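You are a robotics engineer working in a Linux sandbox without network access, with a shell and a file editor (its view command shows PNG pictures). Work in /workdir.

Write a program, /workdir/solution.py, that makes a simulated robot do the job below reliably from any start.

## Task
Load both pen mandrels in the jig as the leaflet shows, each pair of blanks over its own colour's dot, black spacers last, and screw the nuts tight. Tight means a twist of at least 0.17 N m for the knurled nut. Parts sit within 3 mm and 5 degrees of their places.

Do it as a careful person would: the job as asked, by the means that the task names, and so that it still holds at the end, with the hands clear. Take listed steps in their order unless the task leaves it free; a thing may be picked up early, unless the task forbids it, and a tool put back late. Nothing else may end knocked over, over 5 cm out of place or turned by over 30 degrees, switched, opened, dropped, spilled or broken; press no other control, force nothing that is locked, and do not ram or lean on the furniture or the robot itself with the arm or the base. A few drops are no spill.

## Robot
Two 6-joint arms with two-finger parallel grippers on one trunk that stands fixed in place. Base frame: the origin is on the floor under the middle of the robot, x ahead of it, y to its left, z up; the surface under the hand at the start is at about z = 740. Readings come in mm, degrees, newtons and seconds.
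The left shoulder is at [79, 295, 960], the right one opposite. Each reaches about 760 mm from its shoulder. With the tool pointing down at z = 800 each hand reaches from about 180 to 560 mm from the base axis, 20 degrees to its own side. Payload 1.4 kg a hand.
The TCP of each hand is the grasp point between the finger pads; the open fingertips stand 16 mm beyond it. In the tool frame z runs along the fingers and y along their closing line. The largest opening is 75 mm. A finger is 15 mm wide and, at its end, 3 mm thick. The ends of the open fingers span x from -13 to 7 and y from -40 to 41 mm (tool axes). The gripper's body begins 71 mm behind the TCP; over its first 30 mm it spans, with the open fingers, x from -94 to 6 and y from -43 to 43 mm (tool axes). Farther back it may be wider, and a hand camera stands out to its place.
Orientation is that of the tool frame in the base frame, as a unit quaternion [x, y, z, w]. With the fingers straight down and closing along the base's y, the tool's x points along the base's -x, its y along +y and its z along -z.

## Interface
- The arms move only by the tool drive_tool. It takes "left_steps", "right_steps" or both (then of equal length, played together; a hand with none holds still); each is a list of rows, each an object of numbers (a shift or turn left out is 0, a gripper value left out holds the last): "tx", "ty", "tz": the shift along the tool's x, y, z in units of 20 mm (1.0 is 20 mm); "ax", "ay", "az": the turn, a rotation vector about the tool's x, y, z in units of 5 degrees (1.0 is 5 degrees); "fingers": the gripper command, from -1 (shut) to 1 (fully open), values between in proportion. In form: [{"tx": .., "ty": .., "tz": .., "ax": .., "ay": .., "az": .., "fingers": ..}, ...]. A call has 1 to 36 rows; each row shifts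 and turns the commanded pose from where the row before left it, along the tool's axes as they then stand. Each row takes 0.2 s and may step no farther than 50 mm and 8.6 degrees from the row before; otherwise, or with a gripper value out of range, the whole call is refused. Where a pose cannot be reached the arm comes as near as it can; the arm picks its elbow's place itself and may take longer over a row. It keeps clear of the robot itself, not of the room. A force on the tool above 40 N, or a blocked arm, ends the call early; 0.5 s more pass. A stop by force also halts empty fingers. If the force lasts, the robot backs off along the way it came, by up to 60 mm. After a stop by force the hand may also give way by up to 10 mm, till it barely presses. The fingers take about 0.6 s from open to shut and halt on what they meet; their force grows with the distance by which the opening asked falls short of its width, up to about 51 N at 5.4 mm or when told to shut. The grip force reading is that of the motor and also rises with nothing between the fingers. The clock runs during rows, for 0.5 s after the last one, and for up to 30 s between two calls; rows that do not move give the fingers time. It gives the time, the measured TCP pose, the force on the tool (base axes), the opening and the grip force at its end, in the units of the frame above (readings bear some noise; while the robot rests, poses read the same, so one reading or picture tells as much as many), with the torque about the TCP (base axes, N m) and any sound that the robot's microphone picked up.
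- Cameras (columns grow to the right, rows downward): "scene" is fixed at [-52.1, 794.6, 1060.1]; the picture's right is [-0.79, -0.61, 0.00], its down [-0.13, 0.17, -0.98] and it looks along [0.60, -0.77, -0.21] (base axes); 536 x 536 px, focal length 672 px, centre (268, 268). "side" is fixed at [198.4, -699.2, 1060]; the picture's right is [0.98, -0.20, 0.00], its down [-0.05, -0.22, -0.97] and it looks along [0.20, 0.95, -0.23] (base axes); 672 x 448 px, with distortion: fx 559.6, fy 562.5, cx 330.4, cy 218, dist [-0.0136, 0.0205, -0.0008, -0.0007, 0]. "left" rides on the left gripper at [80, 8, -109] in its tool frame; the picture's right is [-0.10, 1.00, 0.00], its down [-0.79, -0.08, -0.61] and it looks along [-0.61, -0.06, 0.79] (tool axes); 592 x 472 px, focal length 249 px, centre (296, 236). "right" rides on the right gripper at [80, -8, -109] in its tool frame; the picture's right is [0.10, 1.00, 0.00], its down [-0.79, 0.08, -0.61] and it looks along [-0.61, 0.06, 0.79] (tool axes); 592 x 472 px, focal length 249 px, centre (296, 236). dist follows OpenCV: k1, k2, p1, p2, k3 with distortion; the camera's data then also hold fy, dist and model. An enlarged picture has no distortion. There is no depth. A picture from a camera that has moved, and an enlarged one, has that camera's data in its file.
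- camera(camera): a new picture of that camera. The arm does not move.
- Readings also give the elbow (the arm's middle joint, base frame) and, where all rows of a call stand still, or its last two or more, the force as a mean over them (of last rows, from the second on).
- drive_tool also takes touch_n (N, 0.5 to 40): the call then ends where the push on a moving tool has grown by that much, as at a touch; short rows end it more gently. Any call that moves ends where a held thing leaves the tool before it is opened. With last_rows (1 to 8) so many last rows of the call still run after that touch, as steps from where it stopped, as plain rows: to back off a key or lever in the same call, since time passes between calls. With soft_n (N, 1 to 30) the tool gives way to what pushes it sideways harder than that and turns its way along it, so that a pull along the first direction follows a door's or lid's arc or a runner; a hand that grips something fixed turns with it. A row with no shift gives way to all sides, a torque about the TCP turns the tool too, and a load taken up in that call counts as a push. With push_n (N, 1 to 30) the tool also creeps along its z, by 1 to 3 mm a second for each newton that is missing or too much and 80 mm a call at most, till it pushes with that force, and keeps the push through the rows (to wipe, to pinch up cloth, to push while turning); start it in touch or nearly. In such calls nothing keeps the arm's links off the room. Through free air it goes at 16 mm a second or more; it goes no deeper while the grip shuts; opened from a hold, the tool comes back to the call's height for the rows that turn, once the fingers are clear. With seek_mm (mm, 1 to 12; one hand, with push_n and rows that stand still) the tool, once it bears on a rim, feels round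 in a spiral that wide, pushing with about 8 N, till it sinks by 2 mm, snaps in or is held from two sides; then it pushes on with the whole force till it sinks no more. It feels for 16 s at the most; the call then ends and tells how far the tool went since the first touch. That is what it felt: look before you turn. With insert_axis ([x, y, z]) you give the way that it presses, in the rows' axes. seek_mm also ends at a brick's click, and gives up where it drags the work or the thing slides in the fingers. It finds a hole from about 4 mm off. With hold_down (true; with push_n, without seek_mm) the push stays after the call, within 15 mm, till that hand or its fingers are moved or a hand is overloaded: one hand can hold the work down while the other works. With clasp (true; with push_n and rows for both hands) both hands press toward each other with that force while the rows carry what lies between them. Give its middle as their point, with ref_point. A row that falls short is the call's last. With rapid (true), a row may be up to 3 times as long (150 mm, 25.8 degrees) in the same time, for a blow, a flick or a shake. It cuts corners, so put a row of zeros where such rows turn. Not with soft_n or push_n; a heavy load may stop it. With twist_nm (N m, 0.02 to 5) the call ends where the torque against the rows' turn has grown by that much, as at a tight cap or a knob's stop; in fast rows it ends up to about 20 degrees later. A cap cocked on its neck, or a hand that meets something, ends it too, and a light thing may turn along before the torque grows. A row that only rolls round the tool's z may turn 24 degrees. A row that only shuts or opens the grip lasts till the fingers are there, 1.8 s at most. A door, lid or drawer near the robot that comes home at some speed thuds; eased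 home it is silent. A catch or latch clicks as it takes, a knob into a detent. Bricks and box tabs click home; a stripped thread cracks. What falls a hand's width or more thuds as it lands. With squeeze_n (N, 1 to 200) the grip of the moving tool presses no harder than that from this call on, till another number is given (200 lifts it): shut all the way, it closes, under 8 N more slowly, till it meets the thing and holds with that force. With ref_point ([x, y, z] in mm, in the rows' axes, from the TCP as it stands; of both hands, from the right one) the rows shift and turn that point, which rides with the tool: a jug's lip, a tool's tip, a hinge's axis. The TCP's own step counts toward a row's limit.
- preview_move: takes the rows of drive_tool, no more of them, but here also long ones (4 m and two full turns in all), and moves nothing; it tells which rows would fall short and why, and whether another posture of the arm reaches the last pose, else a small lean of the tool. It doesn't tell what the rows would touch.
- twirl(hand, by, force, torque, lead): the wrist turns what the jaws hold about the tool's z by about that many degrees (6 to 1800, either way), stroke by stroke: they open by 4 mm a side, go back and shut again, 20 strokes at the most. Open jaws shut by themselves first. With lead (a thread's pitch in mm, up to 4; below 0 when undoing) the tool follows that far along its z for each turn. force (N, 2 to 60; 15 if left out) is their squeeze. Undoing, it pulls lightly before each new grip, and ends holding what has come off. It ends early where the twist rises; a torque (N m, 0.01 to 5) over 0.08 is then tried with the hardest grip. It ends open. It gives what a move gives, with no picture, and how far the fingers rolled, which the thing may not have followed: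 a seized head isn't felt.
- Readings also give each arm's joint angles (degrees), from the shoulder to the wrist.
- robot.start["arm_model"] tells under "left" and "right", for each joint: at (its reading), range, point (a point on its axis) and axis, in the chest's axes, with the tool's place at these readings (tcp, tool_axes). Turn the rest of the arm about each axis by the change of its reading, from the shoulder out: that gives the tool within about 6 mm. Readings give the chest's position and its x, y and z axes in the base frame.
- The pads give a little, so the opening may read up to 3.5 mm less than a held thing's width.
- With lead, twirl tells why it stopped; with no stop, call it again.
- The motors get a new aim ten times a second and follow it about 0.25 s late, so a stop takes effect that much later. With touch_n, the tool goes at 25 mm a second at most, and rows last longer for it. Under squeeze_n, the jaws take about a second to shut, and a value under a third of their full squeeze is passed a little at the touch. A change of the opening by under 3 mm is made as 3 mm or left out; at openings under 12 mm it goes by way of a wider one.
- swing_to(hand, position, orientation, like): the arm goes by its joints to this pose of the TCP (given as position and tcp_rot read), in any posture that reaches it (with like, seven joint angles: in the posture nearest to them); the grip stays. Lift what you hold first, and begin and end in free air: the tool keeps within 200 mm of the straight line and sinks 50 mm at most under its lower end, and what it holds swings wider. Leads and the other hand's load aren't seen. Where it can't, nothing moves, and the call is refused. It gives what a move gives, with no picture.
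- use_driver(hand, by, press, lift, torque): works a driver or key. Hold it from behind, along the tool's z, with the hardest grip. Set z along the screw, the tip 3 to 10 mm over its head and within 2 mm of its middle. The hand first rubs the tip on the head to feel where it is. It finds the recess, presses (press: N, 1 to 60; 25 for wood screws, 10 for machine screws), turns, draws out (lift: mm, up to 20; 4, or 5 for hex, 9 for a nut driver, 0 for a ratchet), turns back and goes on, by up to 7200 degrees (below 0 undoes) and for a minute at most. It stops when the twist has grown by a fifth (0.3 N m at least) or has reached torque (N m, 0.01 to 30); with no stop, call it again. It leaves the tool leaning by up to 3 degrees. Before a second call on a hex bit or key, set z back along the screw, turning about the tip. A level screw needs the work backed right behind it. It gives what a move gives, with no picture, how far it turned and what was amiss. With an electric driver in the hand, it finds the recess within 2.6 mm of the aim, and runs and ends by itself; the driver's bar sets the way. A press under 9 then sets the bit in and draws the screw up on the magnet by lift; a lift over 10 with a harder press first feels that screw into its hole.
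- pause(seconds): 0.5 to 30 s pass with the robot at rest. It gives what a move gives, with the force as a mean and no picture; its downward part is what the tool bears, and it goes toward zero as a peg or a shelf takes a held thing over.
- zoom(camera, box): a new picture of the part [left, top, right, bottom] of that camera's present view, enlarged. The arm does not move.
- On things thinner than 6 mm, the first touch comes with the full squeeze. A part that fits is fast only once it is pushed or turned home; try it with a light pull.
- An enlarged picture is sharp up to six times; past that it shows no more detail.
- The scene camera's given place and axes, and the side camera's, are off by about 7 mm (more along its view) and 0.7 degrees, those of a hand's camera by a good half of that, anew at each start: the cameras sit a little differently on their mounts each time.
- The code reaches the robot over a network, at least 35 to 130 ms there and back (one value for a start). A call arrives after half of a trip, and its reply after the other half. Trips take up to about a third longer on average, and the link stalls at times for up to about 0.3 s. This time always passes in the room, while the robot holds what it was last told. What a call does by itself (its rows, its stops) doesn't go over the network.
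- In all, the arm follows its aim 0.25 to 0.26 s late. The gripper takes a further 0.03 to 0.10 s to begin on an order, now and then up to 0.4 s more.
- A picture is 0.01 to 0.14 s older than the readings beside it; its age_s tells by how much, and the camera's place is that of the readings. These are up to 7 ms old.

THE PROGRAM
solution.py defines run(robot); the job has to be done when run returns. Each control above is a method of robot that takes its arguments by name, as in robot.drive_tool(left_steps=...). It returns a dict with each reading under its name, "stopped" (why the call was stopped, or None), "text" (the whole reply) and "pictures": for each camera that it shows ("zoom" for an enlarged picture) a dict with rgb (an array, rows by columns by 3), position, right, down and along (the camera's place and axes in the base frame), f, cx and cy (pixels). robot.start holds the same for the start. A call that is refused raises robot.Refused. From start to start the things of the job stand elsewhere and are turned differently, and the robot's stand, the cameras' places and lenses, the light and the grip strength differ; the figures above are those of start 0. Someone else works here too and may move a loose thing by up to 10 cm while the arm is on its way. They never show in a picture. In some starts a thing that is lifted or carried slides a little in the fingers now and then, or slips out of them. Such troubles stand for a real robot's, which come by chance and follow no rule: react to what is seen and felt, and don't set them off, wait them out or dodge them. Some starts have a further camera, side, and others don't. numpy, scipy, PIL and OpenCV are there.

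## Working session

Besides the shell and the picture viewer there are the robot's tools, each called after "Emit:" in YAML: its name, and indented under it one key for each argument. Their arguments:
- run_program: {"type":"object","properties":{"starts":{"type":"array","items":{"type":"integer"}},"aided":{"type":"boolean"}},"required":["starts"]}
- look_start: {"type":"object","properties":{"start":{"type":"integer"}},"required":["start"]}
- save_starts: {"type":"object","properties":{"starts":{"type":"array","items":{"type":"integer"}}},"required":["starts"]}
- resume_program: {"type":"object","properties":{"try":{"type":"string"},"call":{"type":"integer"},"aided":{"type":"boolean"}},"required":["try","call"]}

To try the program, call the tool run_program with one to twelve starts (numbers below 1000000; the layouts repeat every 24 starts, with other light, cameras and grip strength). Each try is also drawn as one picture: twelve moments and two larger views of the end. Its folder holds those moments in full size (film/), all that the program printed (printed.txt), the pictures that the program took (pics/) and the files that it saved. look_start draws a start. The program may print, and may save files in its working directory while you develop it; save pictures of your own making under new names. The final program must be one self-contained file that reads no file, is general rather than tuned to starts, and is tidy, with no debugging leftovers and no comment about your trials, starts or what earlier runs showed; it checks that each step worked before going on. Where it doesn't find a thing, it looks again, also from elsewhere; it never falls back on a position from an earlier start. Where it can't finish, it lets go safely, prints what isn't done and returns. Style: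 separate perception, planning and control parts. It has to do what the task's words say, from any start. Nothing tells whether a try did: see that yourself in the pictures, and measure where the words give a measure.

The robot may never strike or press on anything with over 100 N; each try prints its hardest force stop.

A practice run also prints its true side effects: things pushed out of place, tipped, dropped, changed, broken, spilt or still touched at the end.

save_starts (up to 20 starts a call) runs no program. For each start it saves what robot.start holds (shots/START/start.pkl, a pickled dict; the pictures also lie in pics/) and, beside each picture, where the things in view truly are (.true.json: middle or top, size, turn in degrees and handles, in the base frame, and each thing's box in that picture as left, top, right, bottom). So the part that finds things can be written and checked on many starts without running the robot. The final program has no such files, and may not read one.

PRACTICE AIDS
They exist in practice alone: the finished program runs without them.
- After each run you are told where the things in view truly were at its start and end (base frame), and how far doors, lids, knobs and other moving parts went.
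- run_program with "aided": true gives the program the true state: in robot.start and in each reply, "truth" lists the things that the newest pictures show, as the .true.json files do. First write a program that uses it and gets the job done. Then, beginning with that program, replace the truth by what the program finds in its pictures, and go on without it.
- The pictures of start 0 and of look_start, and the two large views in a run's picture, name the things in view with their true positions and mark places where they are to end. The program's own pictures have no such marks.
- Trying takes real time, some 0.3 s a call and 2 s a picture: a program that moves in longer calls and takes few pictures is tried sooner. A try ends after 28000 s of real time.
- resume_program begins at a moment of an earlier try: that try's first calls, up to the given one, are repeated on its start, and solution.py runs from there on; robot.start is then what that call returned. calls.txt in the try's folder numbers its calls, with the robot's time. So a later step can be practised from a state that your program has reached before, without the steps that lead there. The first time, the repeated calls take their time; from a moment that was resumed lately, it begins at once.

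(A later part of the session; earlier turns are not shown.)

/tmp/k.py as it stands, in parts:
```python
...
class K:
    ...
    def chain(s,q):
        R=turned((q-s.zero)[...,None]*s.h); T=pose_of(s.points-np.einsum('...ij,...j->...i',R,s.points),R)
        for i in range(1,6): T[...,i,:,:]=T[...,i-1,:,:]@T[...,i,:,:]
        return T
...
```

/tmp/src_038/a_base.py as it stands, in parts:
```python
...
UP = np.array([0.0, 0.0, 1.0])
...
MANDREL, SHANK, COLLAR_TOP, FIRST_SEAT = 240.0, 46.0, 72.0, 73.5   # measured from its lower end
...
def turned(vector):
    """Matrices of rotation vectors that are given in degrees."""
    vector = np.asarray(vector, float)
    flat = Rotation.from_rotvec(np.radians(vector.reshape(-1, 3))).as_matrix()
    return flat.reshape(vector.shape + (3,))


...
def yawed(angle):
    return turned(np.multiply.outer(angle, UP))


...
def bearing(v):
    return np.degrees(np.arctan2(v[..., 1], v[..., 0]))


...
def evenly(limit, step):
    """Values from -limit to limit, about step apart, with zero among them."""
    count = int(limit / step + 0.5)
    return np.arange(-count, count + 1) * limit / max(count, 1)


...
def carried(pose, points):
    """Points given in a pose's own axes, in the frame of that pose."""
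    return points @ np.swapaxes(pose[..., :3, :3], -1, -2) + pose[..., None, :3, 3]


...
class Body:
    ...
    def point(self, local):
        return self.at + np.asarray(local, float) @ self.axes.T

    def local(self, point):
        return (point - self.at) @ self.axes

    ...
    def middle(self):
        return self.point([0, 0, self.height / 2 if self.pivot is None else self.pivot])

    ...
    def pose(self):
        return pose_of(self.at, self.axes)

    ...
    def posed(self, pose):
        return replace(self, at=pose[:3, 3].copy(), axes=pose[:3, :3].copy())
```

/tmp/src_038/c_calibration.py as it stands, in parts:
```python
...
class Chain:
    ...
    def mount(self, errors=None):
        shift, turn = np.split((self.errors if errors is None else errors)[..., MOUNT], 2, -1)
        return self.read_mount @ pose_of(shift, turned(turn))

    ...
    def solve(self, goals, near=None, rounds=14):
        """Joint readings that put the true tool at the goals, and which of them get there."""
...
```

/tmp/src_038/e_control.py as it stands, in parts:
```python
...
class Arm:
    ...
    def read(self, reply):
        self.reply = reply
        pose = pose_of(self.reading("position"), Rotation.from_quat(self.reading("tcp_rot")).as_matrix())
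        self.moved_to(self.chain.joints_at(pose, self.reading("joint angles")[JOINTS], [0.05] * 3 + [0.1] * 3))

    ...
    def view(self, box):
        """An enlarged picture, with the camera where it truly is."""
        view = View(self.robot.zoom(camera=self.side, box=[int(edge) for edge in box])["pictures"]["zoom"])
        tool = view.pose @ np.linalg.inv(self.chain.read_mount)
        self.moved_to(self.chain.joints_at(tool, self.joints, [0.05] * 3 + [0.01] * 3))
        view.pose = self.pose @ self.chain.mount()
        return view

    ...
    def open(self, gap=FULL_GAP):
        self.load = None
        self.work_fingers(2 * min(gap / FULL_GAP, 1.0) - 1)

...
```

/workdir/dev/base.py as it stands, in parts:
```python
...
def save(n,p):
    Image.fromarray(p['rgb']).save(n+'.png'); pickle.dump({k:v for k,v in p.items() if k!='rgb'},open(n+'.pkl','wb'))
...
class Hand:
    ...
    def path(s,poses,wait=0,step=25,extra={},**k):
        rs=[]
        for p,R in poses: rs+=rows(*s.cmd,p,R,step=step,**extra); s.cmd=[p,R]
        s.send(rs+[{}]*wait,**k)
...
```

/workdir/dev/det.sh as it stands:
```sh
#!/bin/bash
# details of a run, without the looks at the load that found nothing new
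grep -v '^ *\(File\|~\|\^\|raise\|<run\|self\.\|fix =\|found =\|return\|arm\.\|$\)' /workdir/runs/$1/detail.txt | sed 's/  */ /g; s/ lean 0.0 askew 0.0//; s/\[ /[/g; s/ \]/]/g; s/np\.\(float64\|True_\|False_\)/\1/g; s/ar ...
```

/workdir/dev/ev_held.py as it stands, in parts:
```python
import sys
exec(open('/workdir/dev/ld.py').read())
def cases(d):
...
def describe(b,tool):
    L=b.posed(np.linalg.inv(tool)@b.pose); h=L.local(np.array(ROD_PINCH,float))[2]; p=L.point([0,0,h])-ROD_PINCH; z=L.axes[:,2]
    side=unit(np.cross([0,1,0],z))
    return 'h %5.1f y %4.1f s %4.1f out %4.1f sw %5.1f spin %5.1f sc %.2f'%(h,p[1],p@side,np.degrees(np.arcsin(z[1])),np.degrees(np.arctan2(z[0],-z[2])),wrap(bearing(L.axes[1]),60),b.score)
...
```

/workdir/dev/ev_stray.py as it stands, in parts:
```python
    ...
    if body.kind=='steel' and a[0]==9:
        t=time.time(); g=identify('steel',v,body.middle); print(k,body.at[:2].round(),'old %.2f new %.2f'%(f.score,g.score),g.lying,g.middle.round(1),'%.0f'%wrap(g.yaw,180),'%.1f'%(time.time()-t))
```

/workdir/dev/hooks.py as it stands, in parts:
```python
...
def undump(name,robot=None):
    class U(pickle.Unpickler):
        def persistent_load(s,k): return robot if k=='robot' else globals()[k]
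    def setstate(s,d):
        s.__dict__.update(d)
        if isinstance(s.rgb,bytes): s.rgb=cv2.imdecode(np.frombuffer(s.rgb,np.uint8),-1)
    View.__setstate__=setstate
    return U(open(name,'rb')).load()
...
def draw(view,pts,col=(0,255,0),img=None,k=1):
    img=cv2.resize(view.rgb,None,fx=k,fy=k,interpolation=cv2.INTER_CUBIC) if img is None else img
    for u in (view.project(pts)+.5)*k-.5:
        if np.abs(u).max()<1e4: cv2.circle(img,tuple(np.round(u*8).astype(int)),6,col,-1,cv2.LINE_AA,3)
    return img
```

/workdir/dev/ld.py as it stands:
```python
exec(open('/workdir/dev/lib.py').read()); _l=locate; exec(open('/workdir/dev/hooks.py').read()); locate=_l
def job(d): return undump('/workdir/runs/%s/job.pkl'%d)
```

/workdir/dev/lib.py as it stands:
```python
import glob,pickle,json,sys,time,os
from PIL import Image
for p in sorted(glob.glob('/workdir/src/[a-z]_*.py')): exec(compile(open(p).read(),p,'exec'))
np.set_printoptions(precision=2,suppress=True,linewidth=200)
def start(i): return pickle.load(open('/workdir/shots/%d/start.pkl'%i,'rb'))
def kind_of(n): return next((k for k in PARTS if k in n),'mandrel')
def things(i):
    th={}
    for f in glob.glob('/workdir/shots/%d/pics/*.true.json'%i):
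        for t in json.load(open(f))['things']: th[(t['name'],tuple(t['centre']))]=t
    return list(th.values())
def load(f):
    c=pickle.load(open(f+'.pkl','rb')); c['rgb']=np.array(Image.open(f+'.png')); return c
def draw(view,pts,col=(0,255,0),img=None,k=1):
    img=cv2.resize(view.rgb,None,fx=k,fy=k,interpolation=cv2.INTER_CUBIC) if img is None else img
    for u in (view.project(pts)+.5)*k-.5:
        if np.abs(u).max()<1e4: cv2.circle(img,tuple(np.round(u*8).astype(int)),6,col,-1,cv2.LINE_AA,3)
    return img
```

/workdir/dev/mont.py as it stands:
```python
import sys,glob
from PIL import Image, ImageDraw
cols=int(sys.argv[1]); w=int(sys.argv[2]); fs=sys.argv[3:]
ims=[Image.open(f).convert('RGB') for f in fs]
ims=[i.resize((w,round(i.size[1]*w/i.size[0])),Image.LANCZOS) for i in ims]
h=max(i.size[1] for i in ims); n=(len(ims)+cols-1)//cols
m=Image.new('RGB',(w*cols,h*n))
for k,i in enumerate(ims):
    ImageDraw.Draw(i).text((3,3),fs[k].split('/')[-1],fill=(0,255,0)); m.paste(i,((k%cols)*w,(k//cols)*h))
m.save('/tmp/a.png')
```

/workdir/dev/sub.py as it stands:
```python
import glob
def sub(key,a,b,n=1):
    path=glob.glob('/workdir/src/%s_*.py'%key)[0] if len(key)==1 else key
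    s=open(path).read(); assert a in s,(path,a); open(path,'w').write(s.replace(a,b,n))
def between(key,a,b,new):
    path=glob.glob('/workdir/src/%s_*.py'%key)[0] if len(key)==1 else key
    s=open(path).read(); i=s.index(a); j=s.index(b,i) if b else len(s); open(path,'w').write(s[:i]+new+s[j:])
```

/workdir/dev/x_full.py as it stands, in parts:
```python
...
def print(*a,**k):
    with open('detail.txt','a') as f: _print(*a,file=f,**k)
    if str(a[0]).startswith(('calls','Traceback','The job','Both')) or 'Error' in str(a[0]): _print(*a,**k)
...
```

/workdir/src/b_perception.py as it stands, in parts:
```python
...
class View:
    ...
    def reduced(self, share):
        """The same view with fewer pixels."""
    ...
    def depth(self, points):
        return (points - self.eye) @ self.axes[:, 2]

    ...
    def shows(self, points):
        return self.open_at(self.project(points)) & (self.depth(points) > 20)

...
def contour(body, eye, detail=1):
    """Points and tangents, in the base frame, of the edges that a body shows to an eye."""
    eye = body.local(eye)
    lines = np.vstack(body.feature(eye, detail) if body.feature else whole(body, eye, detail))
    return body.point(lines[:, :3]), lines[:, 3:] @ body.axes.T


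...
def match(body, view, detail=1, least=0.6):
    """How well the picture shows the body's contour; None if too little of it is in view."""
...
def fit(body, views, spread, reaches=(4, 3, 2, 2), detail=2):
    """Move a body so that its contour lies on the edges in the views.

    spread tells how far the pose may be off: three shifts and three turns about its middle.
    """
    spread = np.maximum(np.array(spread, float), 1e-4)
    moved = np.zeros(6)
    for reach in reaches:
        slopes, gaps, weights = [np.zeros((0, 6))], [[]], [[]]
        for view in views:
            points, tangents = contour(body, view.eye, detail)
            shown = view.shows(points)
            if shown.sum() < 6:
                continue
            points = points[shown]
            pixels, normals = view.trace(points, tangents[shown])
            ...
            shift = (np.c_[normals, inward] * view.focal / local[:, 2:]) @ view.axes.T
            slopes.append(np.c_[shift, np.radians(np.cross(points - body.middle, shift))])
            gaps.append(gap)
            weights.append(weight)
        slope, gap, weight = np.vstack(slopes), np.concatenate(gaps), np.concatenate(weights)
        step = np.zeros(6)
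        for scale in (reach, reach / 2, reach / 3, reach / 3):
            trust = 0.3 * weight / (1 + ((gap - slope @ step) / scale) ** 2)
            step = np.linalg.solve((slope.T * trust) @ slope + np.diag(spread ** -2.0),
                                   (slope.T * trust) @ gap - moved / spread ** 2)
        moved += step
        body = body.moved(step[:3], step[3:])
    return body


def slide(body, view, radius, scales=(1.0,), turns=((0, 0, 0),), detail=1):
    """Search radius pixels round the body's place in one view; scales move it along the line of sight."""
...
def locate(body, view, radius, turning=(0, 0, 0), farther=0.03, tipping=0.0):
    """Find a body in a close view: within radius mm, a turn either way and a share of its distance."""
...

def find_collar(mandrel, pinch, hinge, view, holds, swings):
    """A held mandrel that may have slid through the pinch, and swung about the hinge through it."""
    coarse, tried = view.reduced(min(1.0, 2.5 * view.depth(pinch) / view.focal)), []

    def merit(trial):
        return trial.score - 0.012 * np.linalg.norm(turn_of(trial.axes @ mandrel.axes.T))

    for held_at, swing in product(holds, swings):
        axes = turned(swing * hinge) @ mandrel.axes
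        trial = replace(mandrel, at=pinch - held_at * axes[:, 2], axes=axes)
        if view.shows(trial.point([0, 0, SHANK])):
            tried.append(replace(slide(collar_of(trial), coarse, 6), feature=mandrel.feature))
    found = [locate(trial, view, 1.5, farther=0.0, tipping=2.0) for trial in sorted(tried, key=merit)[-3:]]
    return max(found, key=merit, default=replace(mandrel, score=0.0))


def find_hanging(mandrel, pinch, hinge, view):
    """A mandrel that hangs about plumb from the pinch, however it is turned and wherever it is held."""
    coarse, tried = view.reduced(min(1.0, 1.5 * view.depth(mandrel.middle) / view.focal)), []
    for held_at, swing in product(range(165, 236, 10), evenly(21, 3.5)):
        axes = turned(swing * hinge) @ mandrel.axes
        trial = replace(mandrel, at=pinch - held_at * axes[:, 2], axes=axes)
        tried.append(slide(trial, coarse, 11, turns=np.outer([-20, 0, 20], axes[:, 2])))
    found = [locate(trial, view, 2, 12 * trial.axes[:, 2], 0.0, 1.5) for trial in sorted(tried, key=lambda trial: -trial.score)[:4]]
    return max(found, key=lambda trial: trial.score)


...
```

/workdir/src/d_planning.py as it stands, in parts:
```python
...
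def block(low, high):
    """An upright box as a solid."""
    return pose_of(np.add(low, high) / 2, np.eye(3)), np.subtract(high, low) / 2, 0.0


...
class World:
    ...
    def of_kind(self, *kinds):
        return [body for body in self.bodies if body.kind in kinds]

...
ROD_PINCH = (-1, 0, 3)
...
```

```bash
cd /workdir; cp -r src /tmp/src_040; python3 - <<'E'
import sys; sys.path.insert(0,'/workdir/dev')
from sub import *
sub('b','''    spread tells how far the pose may be off: three shifts and three turns about its middle.
    """
    spread = np.maximum(np.array(spread, float), 1e-4)
    moved = np.zeros(6)
''','''    spread tells how far the pose may be off: three shifts and three turns about its middle, or rows of such.
    """
    spread = np.diag(spread) if np.ndim(spread) == 1 else spread
    firmness, moved = np.linalg.inv(spread.T @ spread + 1e-8 * np.eye(6)), np.zeros(6)
''')
sub('b','''            step = np.linalg.solve((slope.T * trust) @ slope + np.diag(spread ** -2.0),
                                   (slope.T * trust) @ gap - moved / spread ** 2)
''','''            step = np.linalg.solve((slope.T * trust) @ slope + firmness, (slope.T * trust) @ gap - firmness @ moved)
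''')
between('b','def find_collar(','def find_hanging(','''def pinched(mandrel, pinch, hinge, held_at, swing=0.0, spin=0.0):
    """A mandrel laid flat between the pads, through the pinch; swung about the hinge, and spun."""
    axis = mandrel.axes[:, 2]
    axes = turned(swing * hinge) @ turned(np.degrees((axis @ hinge) * np.cross(hinge, axis))) @ mandrel.axes @ yawed(spin)
    return replace(mandrel, at=pinch - held_at * axes[:, 2], axes=axes)


def freedom(mandrel, pinch, hinge):
    """The ways in which the pads let a mandrel move, each as far as is likely."""
    axis = mandrel.axes[:, 2]
    side = np.cross(hinge, axis)
    turns = np.array([2.5 * hinge, 0.5 * side, 5 * axis])
    return np.block([[np.array([3 * axis, 1.0 * side, 0.5 * hinge]), np.zeros((3, 3))],
                     [np.radians(np.cross(turns, mandrel.middle - pinch)), turns]])


def find_pinched(mandrel, pinch, hinge, view, holds, swings, spins):
    """A held mandrel that may have slid through the pinch, swung about the hinge and rolled between the pads."""
    coarse = view.reduced(min(1.0, 2.0 * view.depth(mandrel.middle) / view.focal))

    def best(trials, count):
        return sorted(trials, key=lambda trial: 0.004 * abs(np.degrees(np.arccos(min(1, trial.axes[:, 2] @ mandrel.axes[:, 2])))) - trial.score)[:count]

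    def rated(trial, spin=0.0):
        trial = pinched(trial, pinch, hinge, trial.local(pinch)[2], 0, spin)
        return replace(trial, score=slide(trial, coarse, 3).score)

    def fitted(trial):
        for each, reaches, detail in (coarse, (4, 3, 2), 2), (view, (3, 2, 2), 3):
            trial = fit(trial, [each], freedom(trial, pinch, hinge), reaches, detail)
        return replace(trial, score=match(trial, view, 3, 0.5) or 0.0)

    trials = [pinched(mandrel, pinch, hinge, *pair) for pair in product(holds, swings)]
    trials = best([rated(trial) for trial in trials if view.shows(trial.point(SHANK * UP))], 6)
    trials = best([rated(trial, spin) for trial in trials for spin in spins], 5)
    return (best(map(fitted, trials), 1) or [replace(mandrel, score=0.0)])[0]


''')
E
cat > dev/ev_held2.py <<'E'
import sys
__name__='x'; exec(open('/workdir/dev/ev_held.py').read())
ims=[]
for d in sys.argv[1:]:
    L=None; last=-9
    for k,body,f,v,tool,name in cases(d):
        if k-last>8 or L is None: L=body.posed(np.linalg.inv(tool)@body.pose)
        last=k
        held=replace(body.posed(tool@L.pose)); pinch=carried(tool,np.array([ROD_PINCH],float))[0]; h=held.local(pinch)[2]; t=time.time()
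        g=find_pinched(held,pinch,tool[:3,1],v,h+evenly(3,1.5),evenly(1.5,1.5),evenly(8,8)); w=''
        if g.score<0.7:
            g2=find_pinched(held,pinch,tool[:3,1],v,np.arange(85,170,2.5),evenly(24,3),np.arange(-30,30,7.5)); w='wide %.2f'%g.score
            if g2.score>g.score+.03: g=g2; w+=' *'
        print(d,k,name[:3],'old %.2f'%f.score,describe(g,tool),'t %.1f'%(time.time()-t),w)
        if g.score>.5: L=g.posed(np.linalg.inv(tool)@g.pose)
        Image.fromarray(draw(v,contour(g,v.eye,3)[0])[::-1,::-1]).save('/tmp/h_%s_%d.jpg'%(d[-2:],k))
E
python3 dev/ev_held2.py 039_start2 039_start6 | head -70
```

```text
039_start2 3 sha old 0.43 h 104.9 y -0.7 s -1.7 out -0.3 sw -70.7 spin   4.9 sc 0.78 t 0.7 wide 0.56 *
039_start2 7 sha old 0.65 h 104.9 y -0.7 s -1.3 out -0.4 sw -70.7 spin   1.0 sc 0.77 t 0.1 
039_start2 11 sha old 0.62 h 104.6 y -0.7 s -1.0 out -0.2 sw -69.3 spin   2.1 sc 0.79 t 0.1 
039_start2 15 sha old 0.64 h 104.6 y -0.8 s -1.5 out -0.4 sw -69.3 spin   4.6 sc 0.78 t 0.1 
039_start2 19 sha old 0.60 h 104.8 y -0.7 s -1.1 out -0.3 sw -70.3 spin  -0.0 sc 0.76 t 0.1 
039_start2 23 sha old 0.64 h 105.0 y -0.8 s -1.6 out -0.5 sw -70.8 spin   3.8 sc 0.78 t 0.1 
039_start2 27 sha old 0.66 h 105.0 y -0.8 s -1.5 out -0.4 sw -71.0 spin   3.1 sc 0.78 t 0.1 
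039_start2 28 sha old 0.18 h 136.0 y -0.5 s -0.5 out  0.0 sw -73.4 spin   1.7 sc 0.62 t 0.7 wide 0.28 *
039_start2 32 sha old 0.54 h 135.9 y -0.5 s -0.8 out  0.1 sw -71.9 spin   2.9 sc 0.69 t 0.7 wide 0.69
039_start2 36 sha old 0.53 h 135.8 y -0.5 s -1.2 out  0.1 sw -71.2 spin   2.5 sc 0.72 t 0.1 
039_start2 41 sha old 0.64 h 135.9 y -0.5 s -1.2 out  0.0 sw -71.2 spin   2.8 sc 0.72 t 0.1 
039_start2 45 sha old 0.64 h 135.9 y -0.5 s -1.3 out  0.1 sw -71.0 spin   2.7 sc 0.74 t 0.1 
039_start2 50 sha old 0.64 h 107.1 y -0.1 s -0.1 out  0.1 sw -74.4 spin -25.3 sc 0.25 t 0.7 wide 0.09 *
039_start2 54 sha old 0.64 h 135.9 y -0.4 s -1.1 out  0.0 sw -71.2 spin   2.6 sc 0.73 t 0.1 
039_start2 59 col old 0.81 h 136.2 y -0.4 s -0.2 out -0.1 sw -74.9 spin  -2.3 sc 0.69 t 0.6 wide 0.69
039_start2 60 sha old 0.66 h 135.9 y -0.5 s -1.2 out -0.0 sw -71.4 spin   1.7 sc 0.69 t 0.7 wide 0.62 *
039_start2 120 sha old 0.78 h 103.0 y  0.1 s  0.2 out  0.3 sw -61.8 spin -21.9 sc 0.79 t 0.1 
039_start2 121 sha old 0.74 h 103.0 y  0.0 s  0.0 out  0.2 sw -61.6 spin -21.0 sc 0.75 t 0.1 
039_start2 122 sha old 0.78 h 101.2 y -0.4 s  0.0 out  0.5 sw -62.1 spin -13.9 sc 0.18 t 0.7 wide 0.18
039_start2 123 sha old 0.76 h 100.3 y -0.6 s -0.2 out -0.1 sw -64.9 spin -12.1 sc 0.31 t 0.7 wide 0.31
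039_start2 124 sha old 0.74 h 101.1 y -0.4 s  0.1 out  0.0 sw -63.5 spin -13.0 sc 0.21 t 0.7 wide 0.21
039_start6 9 sha old 0.80 h 104.2 y -0.0 s -0.7 out  0.1 sw -62.2 spin  12.2 sc 0.80 t 0.1 
039_start6 10 sha old 0.79 h 104.3 y -0.0 s -0.8 out  0.1 sw -62.5 spin  13.9 sc 0.79 t 0.1 
039_start6 11 sha old 0.77 h 104.2 y  0.0 s -0.6 out  0.2 sw -62.2 spin  12.9 sc 0.78 t 0.1 
039_start6 12 sha old 0.78 h 104.2 y -0.0 s -0.8 out  0.2 sw -62.1 spin  12.5 sc 0.77 t 0.1 
039_start6 13 sha old 0.23 h 145.0 y  0.3 s  0.1 out -0.4 sw -79.5 spin  -9.4 sc 0.28 t 0.7 wide 0.11 *
039_start6 17 sha old 0.22 h 144.9 y  0.3 s  0.1 out -0.3 sw -78.8 spin -10.7 sc 0.24 t 0.7 wide 0.10 *
039_start6 21 col old 0.37 h 104.9 y -0.4 s -0.1 out  0.2 sw -66.4 spin  23.9 sc 0.35 t 0.6 wide 0.35
039_start6 35 sha old 0.83 h 103.4 y  0.0 s -0.3 out -0.0 sw -62.1 spin  -3.6 sc 0.81 t 0.1 
039_start6 36 sha old 0.83 h 103.5 y  0.0 s  0.1 out  0.1 sw -62.2 spin  -0.0 sc 0.82 t 0.1 
039_start6 37 sha old 0.78 h 103.4 y  0.0 s -0.3 out  0.2 sw -61.6 spin  -3.8 sc 0.78 t 0.1 
039_start6 39 sha old 0.80 h 103.4 y  0.0 s -0.1 out  0.1 sw -62.0 spin  -1.0 sc 0.80 t 0.1 
039_start6 40 sha old 0.84 h 103.4 y  0.0 s -0.4 out  0.2 sw -62.0 spin  -4.5 sc 0.83 t 0.1 
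039_start6 41 sha old 0.84 h 103.5 y  0.0 s  0.0 out  0.2 sw -62.0 spin  -0.7 sc 0.84 t 0.1 
039_start6 97 sha old 0.72 h 103.3 y  0.1 s -0.3 out  0.1 sw -62.0 spin -22.0 sc 0.72 t 0.1 
039_start6 98 sha old 0.71 h 103.3 y  0.0 s -0.7 out  0.1 sw -61.8 spin -21.6 sc 0.70 t 0.7 wide 0.70
039_start6 99 sha old 0.77 h 103.3 y  0.1 s -0.3 out  0.2 sw -61.6 spin -22.1 sc 0.77 t 0.1 
039_start6 100 sha old 0.80 h 103.2 y  0.1 s -0.7 out  0.2 sw -61.8 spin -22.1 sc 0.80 t 0.1 
039_start6 101 sha old 0.80 h 103.3 y  0.1 s -0.5 out  0.2 sw -62.0 spin -21.9 sc 0.80 t 0.1 
039_start6 103 sha old 0.82 h 103.3 y  0.1 s -0.6 out  0.2 sw -62.0 spin -21.9 sc 0.82 t 0.1 
039_start6 104 sha old 0.80 h 103.3 y  0.1 s -0.6 out  0.2 sw -62.0 spin -21.9 sc 0.80 t 0.1 
039_start6 105 sha old 0.81 h 103.3 y  0.1 s -0.5 out  0.2 sw -62.0 spin -21.8 sc 0.80 t 0.1 
039_start6 107 sha old 0.78 h 103.3 y  0.1 s -0.7 out  0.2 sw -61.9 spin -21.8 sc 0.78 t 0.1 
039_start6 108 sha old 0.76 h 103.3 y  0.1 s -0.5 out  0.2 sw -61.8 spin -21.7 sc 0.75 t 0.1 
039_start6 109 sha old 0.75 h 103.3 y  0.1 s -0.6 out  0.2 sw -61.8 spin -21.7 sc 0.75 t 0.1 
039_start6 110 col old 0.77 h 103.3 y -0.1 s -0.1 out -0.1 sw -61.5 spin -21.3 sc 0.76 t 0.1 
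039_start6 111 col old 0.64 h 103.6 y -0.1 s  0.3 out -0.3 sw -66.3 spin -23.2 sc 0.79 t 0.1 
039_start6 115 col old 0.94 h 103.2 y -0.1 s -0.2 out  0.1 sw -69.3 spin -24.2 sc 0.93 t 0.1 
```

```bash
cd /workdir; dev/det.sh 039_start2 | head -12; python3 - <<'E'
exec(open('/workdir/dev/ld.py').read())
for s in (2,5,6,7,9):
    print(s,[(t['name'],t['centre'],t.get('turn')) for t in things(s) if 'mandrel' in t['name']], )
print([t for t in things(2) if 'mandrel' in t['name']][0])
E
python3 dev/mont.py 4 400 runs/039_start2/see_001.jpg runs/039_start2/see_002.jpg runs/039_start2/see_003.jpg /tmp/h_t2_3.jpg
```

```text
 > mandrel [418. 250.] l tilt 62 az 190.0 310.0 cost 5.5 yellow call 72 see 0 t 162
 load [-5.8 -3.2 0.1] [-1.3 3.3 -0.1] 0.68
 load [-2.6 -0. -0.1] [0.2 -0.2 -0.] 0.65
 INJECT mandrel [413. 32. 937.] call 101 
 load [-15.8 18.5 -25.8] [7. 6.7 -0.] 0.51
Trying again: the mandrel has slid in the fingers.
 load [0.7 -0.7 0.] [-0.5 -0.5 -0.] 0.54
 load [-5.7 7.4 0.3] [5.6 4.3 -0.] 0.65
Trying again: the socket is not seen where it should be.
Trying again: the socket is not seen where it should be.
 !1 deliver insert_mandrel find_socket look call 123 see 58 gap [4.4, 75.0]
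Setback: the socket is not seen where it should be.
2 [('pen mandrel', [436.0, 250.0, 871.0], None), ('pen mandrel', [504.0, 250.0, 871.0], None)]
5 [('pen mandrel', [486.0, 200.0, 871.0], None), ('pen mandrel', [554.0, 200.0, 871.0], None)]
6 [('pen mandrel', [486.0, 200.0, 871.0], None), ('pen mandrel', [554.0, 200.0, 871.0], None)]
7 [('pen mandrel', [436.0, 200.0, 871.0], None), ('pen mandrel', [504.0, 200.0, 871.0], None)]
9 [('pen mandrel', [486.0, 200.0, 871.0], None), ('pen mandrel', [554.0, 200.0, 871.0], None)]
{'name': 'pen mandrel', 'centre': [436.0, 250.0, 871.0], 'size': [22.0, 25.0, 239.0], 'yaw': -90.0, 'tilt': 0, 'foot_top_z': [751.0, 990.0]}
```

View /tmp/a.png

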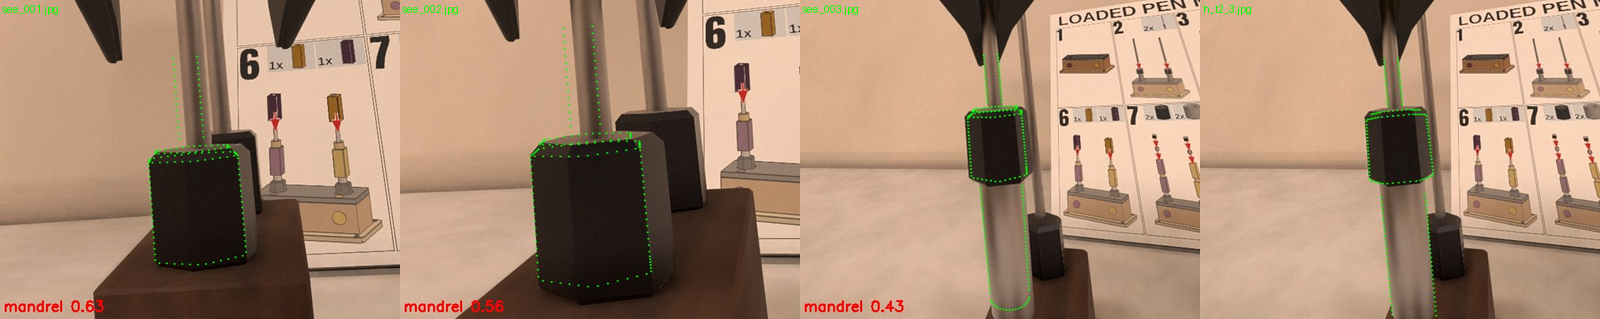

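```bash
cd /workdir; python3 - <<'E'
exec(open('/workdir/dev/ld.py').read())
import glob
for d in sorted(glob.glob('/workdir/runs/03[5-9]_start*')):
    d=d.split('/')[-1]; s=int(d.split('start')[1])
    try: J=job(d)
    except Exception as e: print(d,'none'); continue
    r=J.world.of_kind('rack')
    m=np.array([t['centre'] for t in things(s) if 'mandrel' in t['name']]); 
    y=[t['yaw'] for t in things(s) if 'mandrel' in t['name']]
    if r and len(m): print(d,r[0].at[:2].round(1),round(r[0].yaw,1),'true',m.mean(0)[:2],len(m),round(bearing(m[-1]-m[0]),1),y)
E
```

```text
035_start1 [522.5 246.8] -176.5 true [520. 250.] 2 0.0 [-90.0, -90.0]
035_start2 [454.3 249.5] -178.4 true [470. 250.] 2 0.0 [-90.0, -90.0]
035_start3 [525.7 203.9] 0.0 true [520. 200.] 2 0.0 [-90.0, -90.0]
035_start5 [516.2 195.1] 2.4 true [520. 200.] 2 0.0 [-90.0, -90.0]
036_start10 [572.5 317.2] 0.5 true [570. 300.] 2 0.0 [-90.0, -90.0]
036_start11 [471.6 255.6] -179.6 true [470. 250.] 2 0.0 [-90.0, -90.0]
036_start12 [461.8 308.7] -1.2 true [470. 300.] 2 0.0 [-90.0, -90.0]
036_start13 [477.4 299. ] 1.3 true [470. 300.] 2 0.0 [-90.0, -90.0]
036_start14 [556.5 297.9] 179.1 true [570. 300.] 2 0.0 [-90.0, -90.0]
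036_start15 [466.3 248.6] 176.6 true [470. 250.] 2 0.0 [-90.0, -90.0]
036_start16 [561.6 363. ] -178.8 true [570. 350.] 2 0.0 [-90.0, -90.0]
036_start4 [ 638.1 -227.2] 135.0 true [ 650.5 -226. ] 2 -44.4 [-135.0, -135.0]
036_start6 [529.9 210.5] 2.3 true [520. 200.] 2 0.0 [-90.0, -90.0]
036_start7 [454.4 210.7] -177.0 true [470. 200.] 2 0.0 [-90.0, -90.0]
036_start8 [517.4 305. ] -0.3 true [520. 300.] 2 0.0 [-90.0, -90.0]
036_start9 [513.8 208.9] 0.9 true [520. 200.] 2 0.0 [-90.0, -90.0]
037_start1 [519.2 249. ] 4.1 true [520. 250.] 2 0.0 [-90.0, -90.0]
037_start2 [456.  250.6] -176.3 true [470. 250.] 2 0.0 [-90.0, -90.0]
037_start3 [524.  204.3] 2.8 true [520. 200.] 2 0.0 [-90.0, -90.0]
037_start5 [517.6 195.5] -177.8 true [520. 200.] 2 0.0 [-90.0, -90.0]
037_start6 [527.8 208.8] 0.8 true [520. 200.] 2 0.0 [-90.0, -90.0]
037_start8 [515.9 305.4] 0.9 true [520. 300.] 2 0.0 [-90.0, -90.0]
038_start1 [522.7 248.8] -178.4 true [520. 250.] 2 0.0 [-90.0, -90.0]
038_start2 [454.5 250.5] 177.8 true [470. 250.] 2 0.0 [-90.0, -90.0]
038_start3 [526.8 205.7] 3.5 true [520. 200.] 2 0.0 [-90.0, -90.0]
038_start5 [514.3 195.2] 179.3 true [520. 200.] 2 0.0 [-90.0, -90.0]
039_start2 [452.2 249.4] 179.7 true [470. 250.] 2 0.0 [-90.0, -90.0]
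039_start3 [525.1 203. ] 0.4 true [520. 200.] 2 0.0 [-90.0, -90.0]
039_start5 [516.6 195.1] 2.3 true [520. 200.] 2 0.0 [-90.0, -90.0]
039_start6 [529.8 208.1] 1.5 true [520. 200.] 2 0.0 [-90.0, -90.0]
```

```bash
cd /workdir; python3 - <<'E'
exec(open('/workdir/dev/ld.py').read())
fs=[]
for d in ('039_start2','038_start2','035_start2'):
  S=undump('/workdir/runs/%s/sees.pkl'%d)
  for _,k,body,f,v,a,kw in S[:2]:
    print(d,k,a,kw,'prior',body.at.round(1),round(body.yaw),'found',f.at.round(1),round(f.yaw,1),'%.2f'%f.score,'depth %.0f'%v.depth(f.middle))
    best=None
    for y in range(-30,30,10):
        g=locate(body.moved(0.,y*UP),v,12,6*UP,0.1); print('   ',y,g.at.round(1),round(g.yaw,1),'%.2f'%g.score)
        if best is None or g.score>best.score: best=g
    fs.append('/tmp/c_%s_%d.jpg'%(d,k)); Image.fromarray(draw(v,contour(best,v.eye,3)[0])[::-1,::-1]).save(fs[-1])
os.system('python3 dev/mont.py 3 520 '+' '.join(fs))
E
```

```text
039_start2 1 (12, array([0., 0., 6.]), 0.03, 0.0) {} prior [418.3 249.6 751. ] 180 found [426.  251.2 748.7] -171.7 0.63 depth 188
    -30 [422.1 249.  749. ] 154.8 0.74
    -20 [420.9 248.8 749.1] 163.9 0.74
    -10 [420.9 248.8 749.1] 163.8 0.74
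    0 [425.8 251.2 748.7] -171.7 0.63
    10 [425.9 251.2 748.7] -171.5 0.63
    20 [421.4 248.9 749. ] -147.9 0.72
039_start2 2 (5, array([0., 0., 3.]), 0.03, 0.0) {} prior [426.  251.2 748.7] -172 found [431.1 253.8 747.4] -168.5 0.56 depth 140
    -30 [417.7 248.  748.8] 163.9 0.78
    -20 [417.6 247.8 748.9] 169.3 0.78
    -10 [417.3 247.7 748.9] 170.9 0.79
    0 [417.8 247.9 748.8] 169.9 0.80
    10 [418.3 248.1 748.8] -162.5 0.42
    20 [416.9 247.8 748.9] -141.2 0.76
038_start2 1 (12, array([0., 0., 6.]), 0.03, 0.0) {} prior [420.7 251.8 751. ] 178 found [417.9 245.7 751. ] -179.1 0.71 depth 175
    -30 [440.3 247.4 749.3] 156.6 0.62
    -20 [438.9 247.3 749.2] 162.1 0.60
    -10 [439.  247.3 749.6] 161.9 0.60
    0 [417.9 245.7 751. ] -179.1 0.71
    10 [417.9 245.7 751. ] -179.1 0.71
    20 [439.  247.4 749.3] -152.6 0.63
038_start2 2 (5, array([0., 0., 3.]), 0.03, 0.0) {} prior [417.9 245.7 751. ] -179 found [418.6 246.2 750.2] -178.9 0.78 depth 135
    -30 [429.4 247.9 749. ] 161.1 0.63
    -20 [421.5 246.6 749.9] 176.8 0.73
    -10 [418.5 246.1 750.2] 180.0 0.75
    0 [418.5 246.2 750.2] 179.9 0.76
    10 [418.4 246.3 750.2] -178.0 0.79
    20 [430.5 248.9 748.9] -156.5 0.50
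035_start2 1 (12, array([0., 0., 6.]), 0.03, 0.0) {} prior [418.4 248.5 751. ] -178 found [421.6 248.1 751. ] 178.3 0.76 depth 180
    -30 [419.9 247.9 751.1] 145.2 0.58
    -20 [421.9 248.2 751. ] 177.0 0.75
    -10 [422.  248.2 751. ] 176.8 0.75
    0 [421.6 248.1 751. ] 178.3 0.76
    10 [421.6 248.1 751. ] 177.7 0.76
    20 [419.8 247.9 751.1] -155.1 0.58
035_start2 2 (5, array([0., 0., 3.]), 0.03, 0.0) {} prior [421.6 248.1 751. ] 178 found [418.6 247.9 750.7] -179.9 0.77 depth 130
    -30 [432.3 249.6 749.3] 153.9 0.60
    -20 [428.8 249.1 749.7] 167.5 0.63
    -10 [428.8 249.1 749.7] 167.3 0.63
    0 [418.5 247.9 750.7] -179.9 0.77
    10 [418.5 247.9 750.7] -179.9 0.77
    20 [432.3 249.6 749.3] -146.2 0.60
```

View /tmp/a.png

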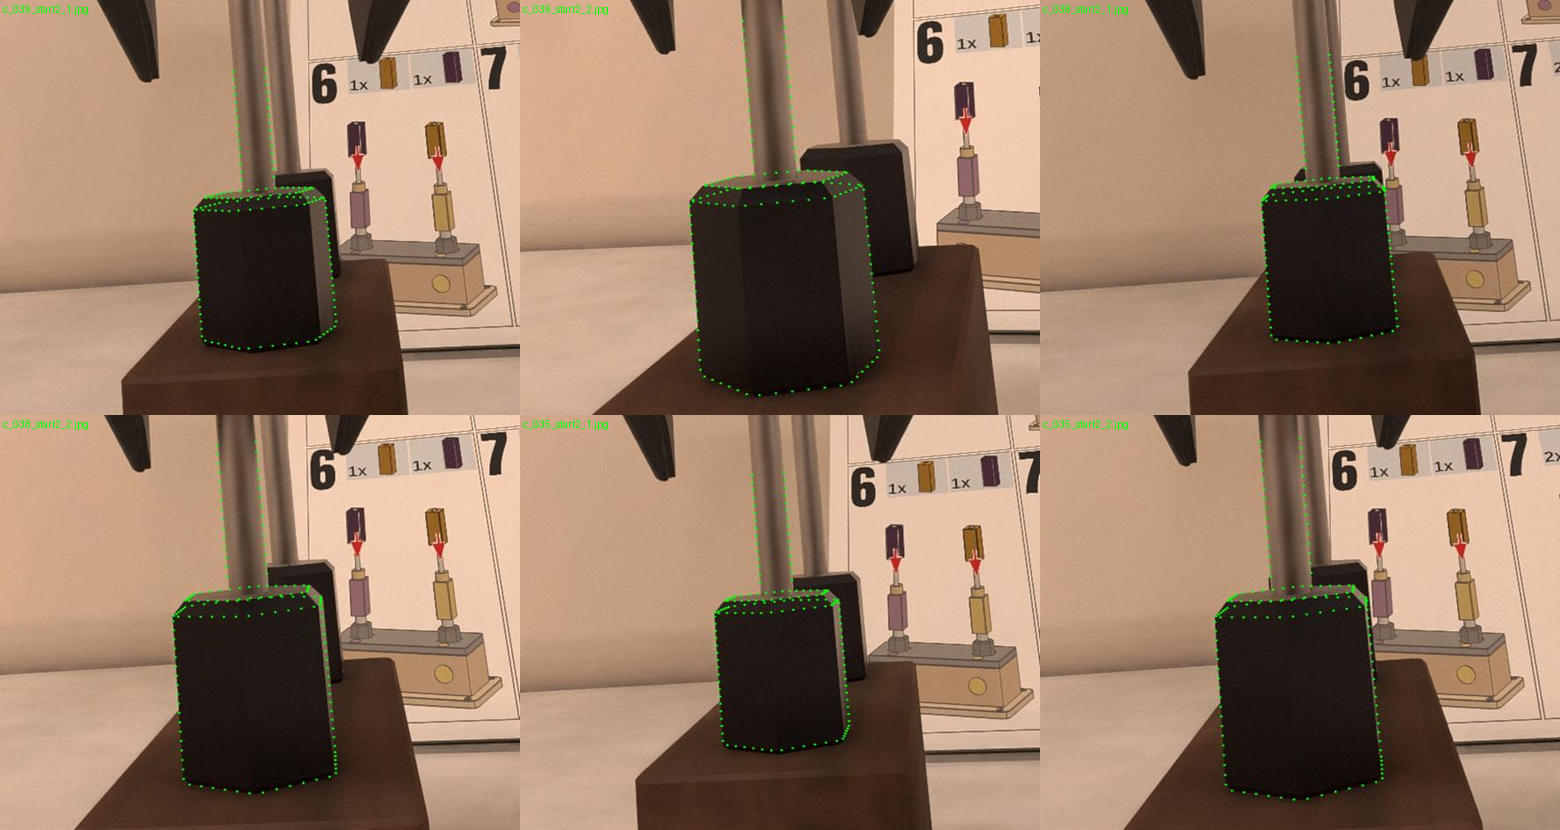

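```bash
cd /workdir; python3 - <<'E'
__name__='x'; exec(open('/workdir/dev/ev_held.py').read())
fs=[]
for d in ('039_start5','039_start6','039_start3','038_start1','038_start2','038_start3','038_start5'):
    S=undump('/workdir/runs/%s/sees.pkl'%d); J=job(d); prev=None; groups=[]
    for e in S:
        _,k,body,f,v,a,kw=e
        if body.kind=='mandrel' and len(a)==4 and a[0]==2 and a[3]==1.5:
            if groups and np.allclose(groups[-1][-1][4].pose,v.pose): groups[-1].append(e)
            else: groups.append([e])
    for G in groups:
        _,k,body,f,v,a,kw=max(G,key=lambda e:e[3].score)
        best=None
        for arm in J.arms:
            tool=v.pose@np.linalg.inv(arm.chain.mount()); L=f.posed(np.linalg.inv(tool)@f.pose); off=abs(L.axes[1,2])
            if best is None or off<best[0]: best=(off,tool)
        tool=best[1]; pinch=carried(tool,np.array([ROD_PINCH],float))[0]; t=time.time()
        plumb=replace(body,axes=np.eye(3)); plumb.at=pinch-173*UP
        g=find_pinched(plumb,pinch,tool[:3,1],v,np.arange(165,237,5),evenly(21,1.2),np.arange(-30,30,7.5))
        print(d,k,'old',describe(f,tool),'\n             new',describe(g,tool),'t %.1f'%(time.time()-t),g.axes[:,2])
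        fs.append('/tmp/g_%s_%d.jpg'%(d[-8:],k)); Image.fromarray(draw(v,contour(g,v.eye,3)[0])[::-1,::-1]).save(fs[-1])
os.system('python3 dev/mont.py 4 400 '+' '.join(fs[:8]))
E
```

```text
039_start5 24 old h 194.0 y -0.0 s -0.6 out  0.1 sw -33.1 spin  14.0 sc 0.73 
             new h 194.3 y -0.1 s -0.2 out  0.1 sw -33.2 spin  13.8 sc 0.73 t 0.8 [ 0.1  -0.04  0.99]
039_start5 27 old h 193.1 y  0.1 s -1.4 out  0.1 sw -33.0 spin  14.9 sc 0.78 
             new h 194.0 y -0.0 s -0.4 out  0.1 sw -33.2 spin  14.5 sc 0.78 t 0.7 [-0. -0.  1.]
039_start6 26 old h 187.2 y  0.0 s -9.1 out -0.2 sw -27.6 spin  14.4 sc 0.73 
             new h 190.3 y -0.5 s -0.5 out -0.4 sw -30.6 spin  12.0 sc 0.64 t 0.8 [ 0.06 -0.02  1.  ]
039_start6 29 old h 186.9 y  0.1 s -9.3 out -0.3 sw -27.6 spin  14.1 sc 0.78 
             new h 190.5 y -0.3 s -0.5 out -0.4 sw -30.6 spin  12.4 sc 0.70 t 0.7 [ 0.04 -0.03  1.  ]
```

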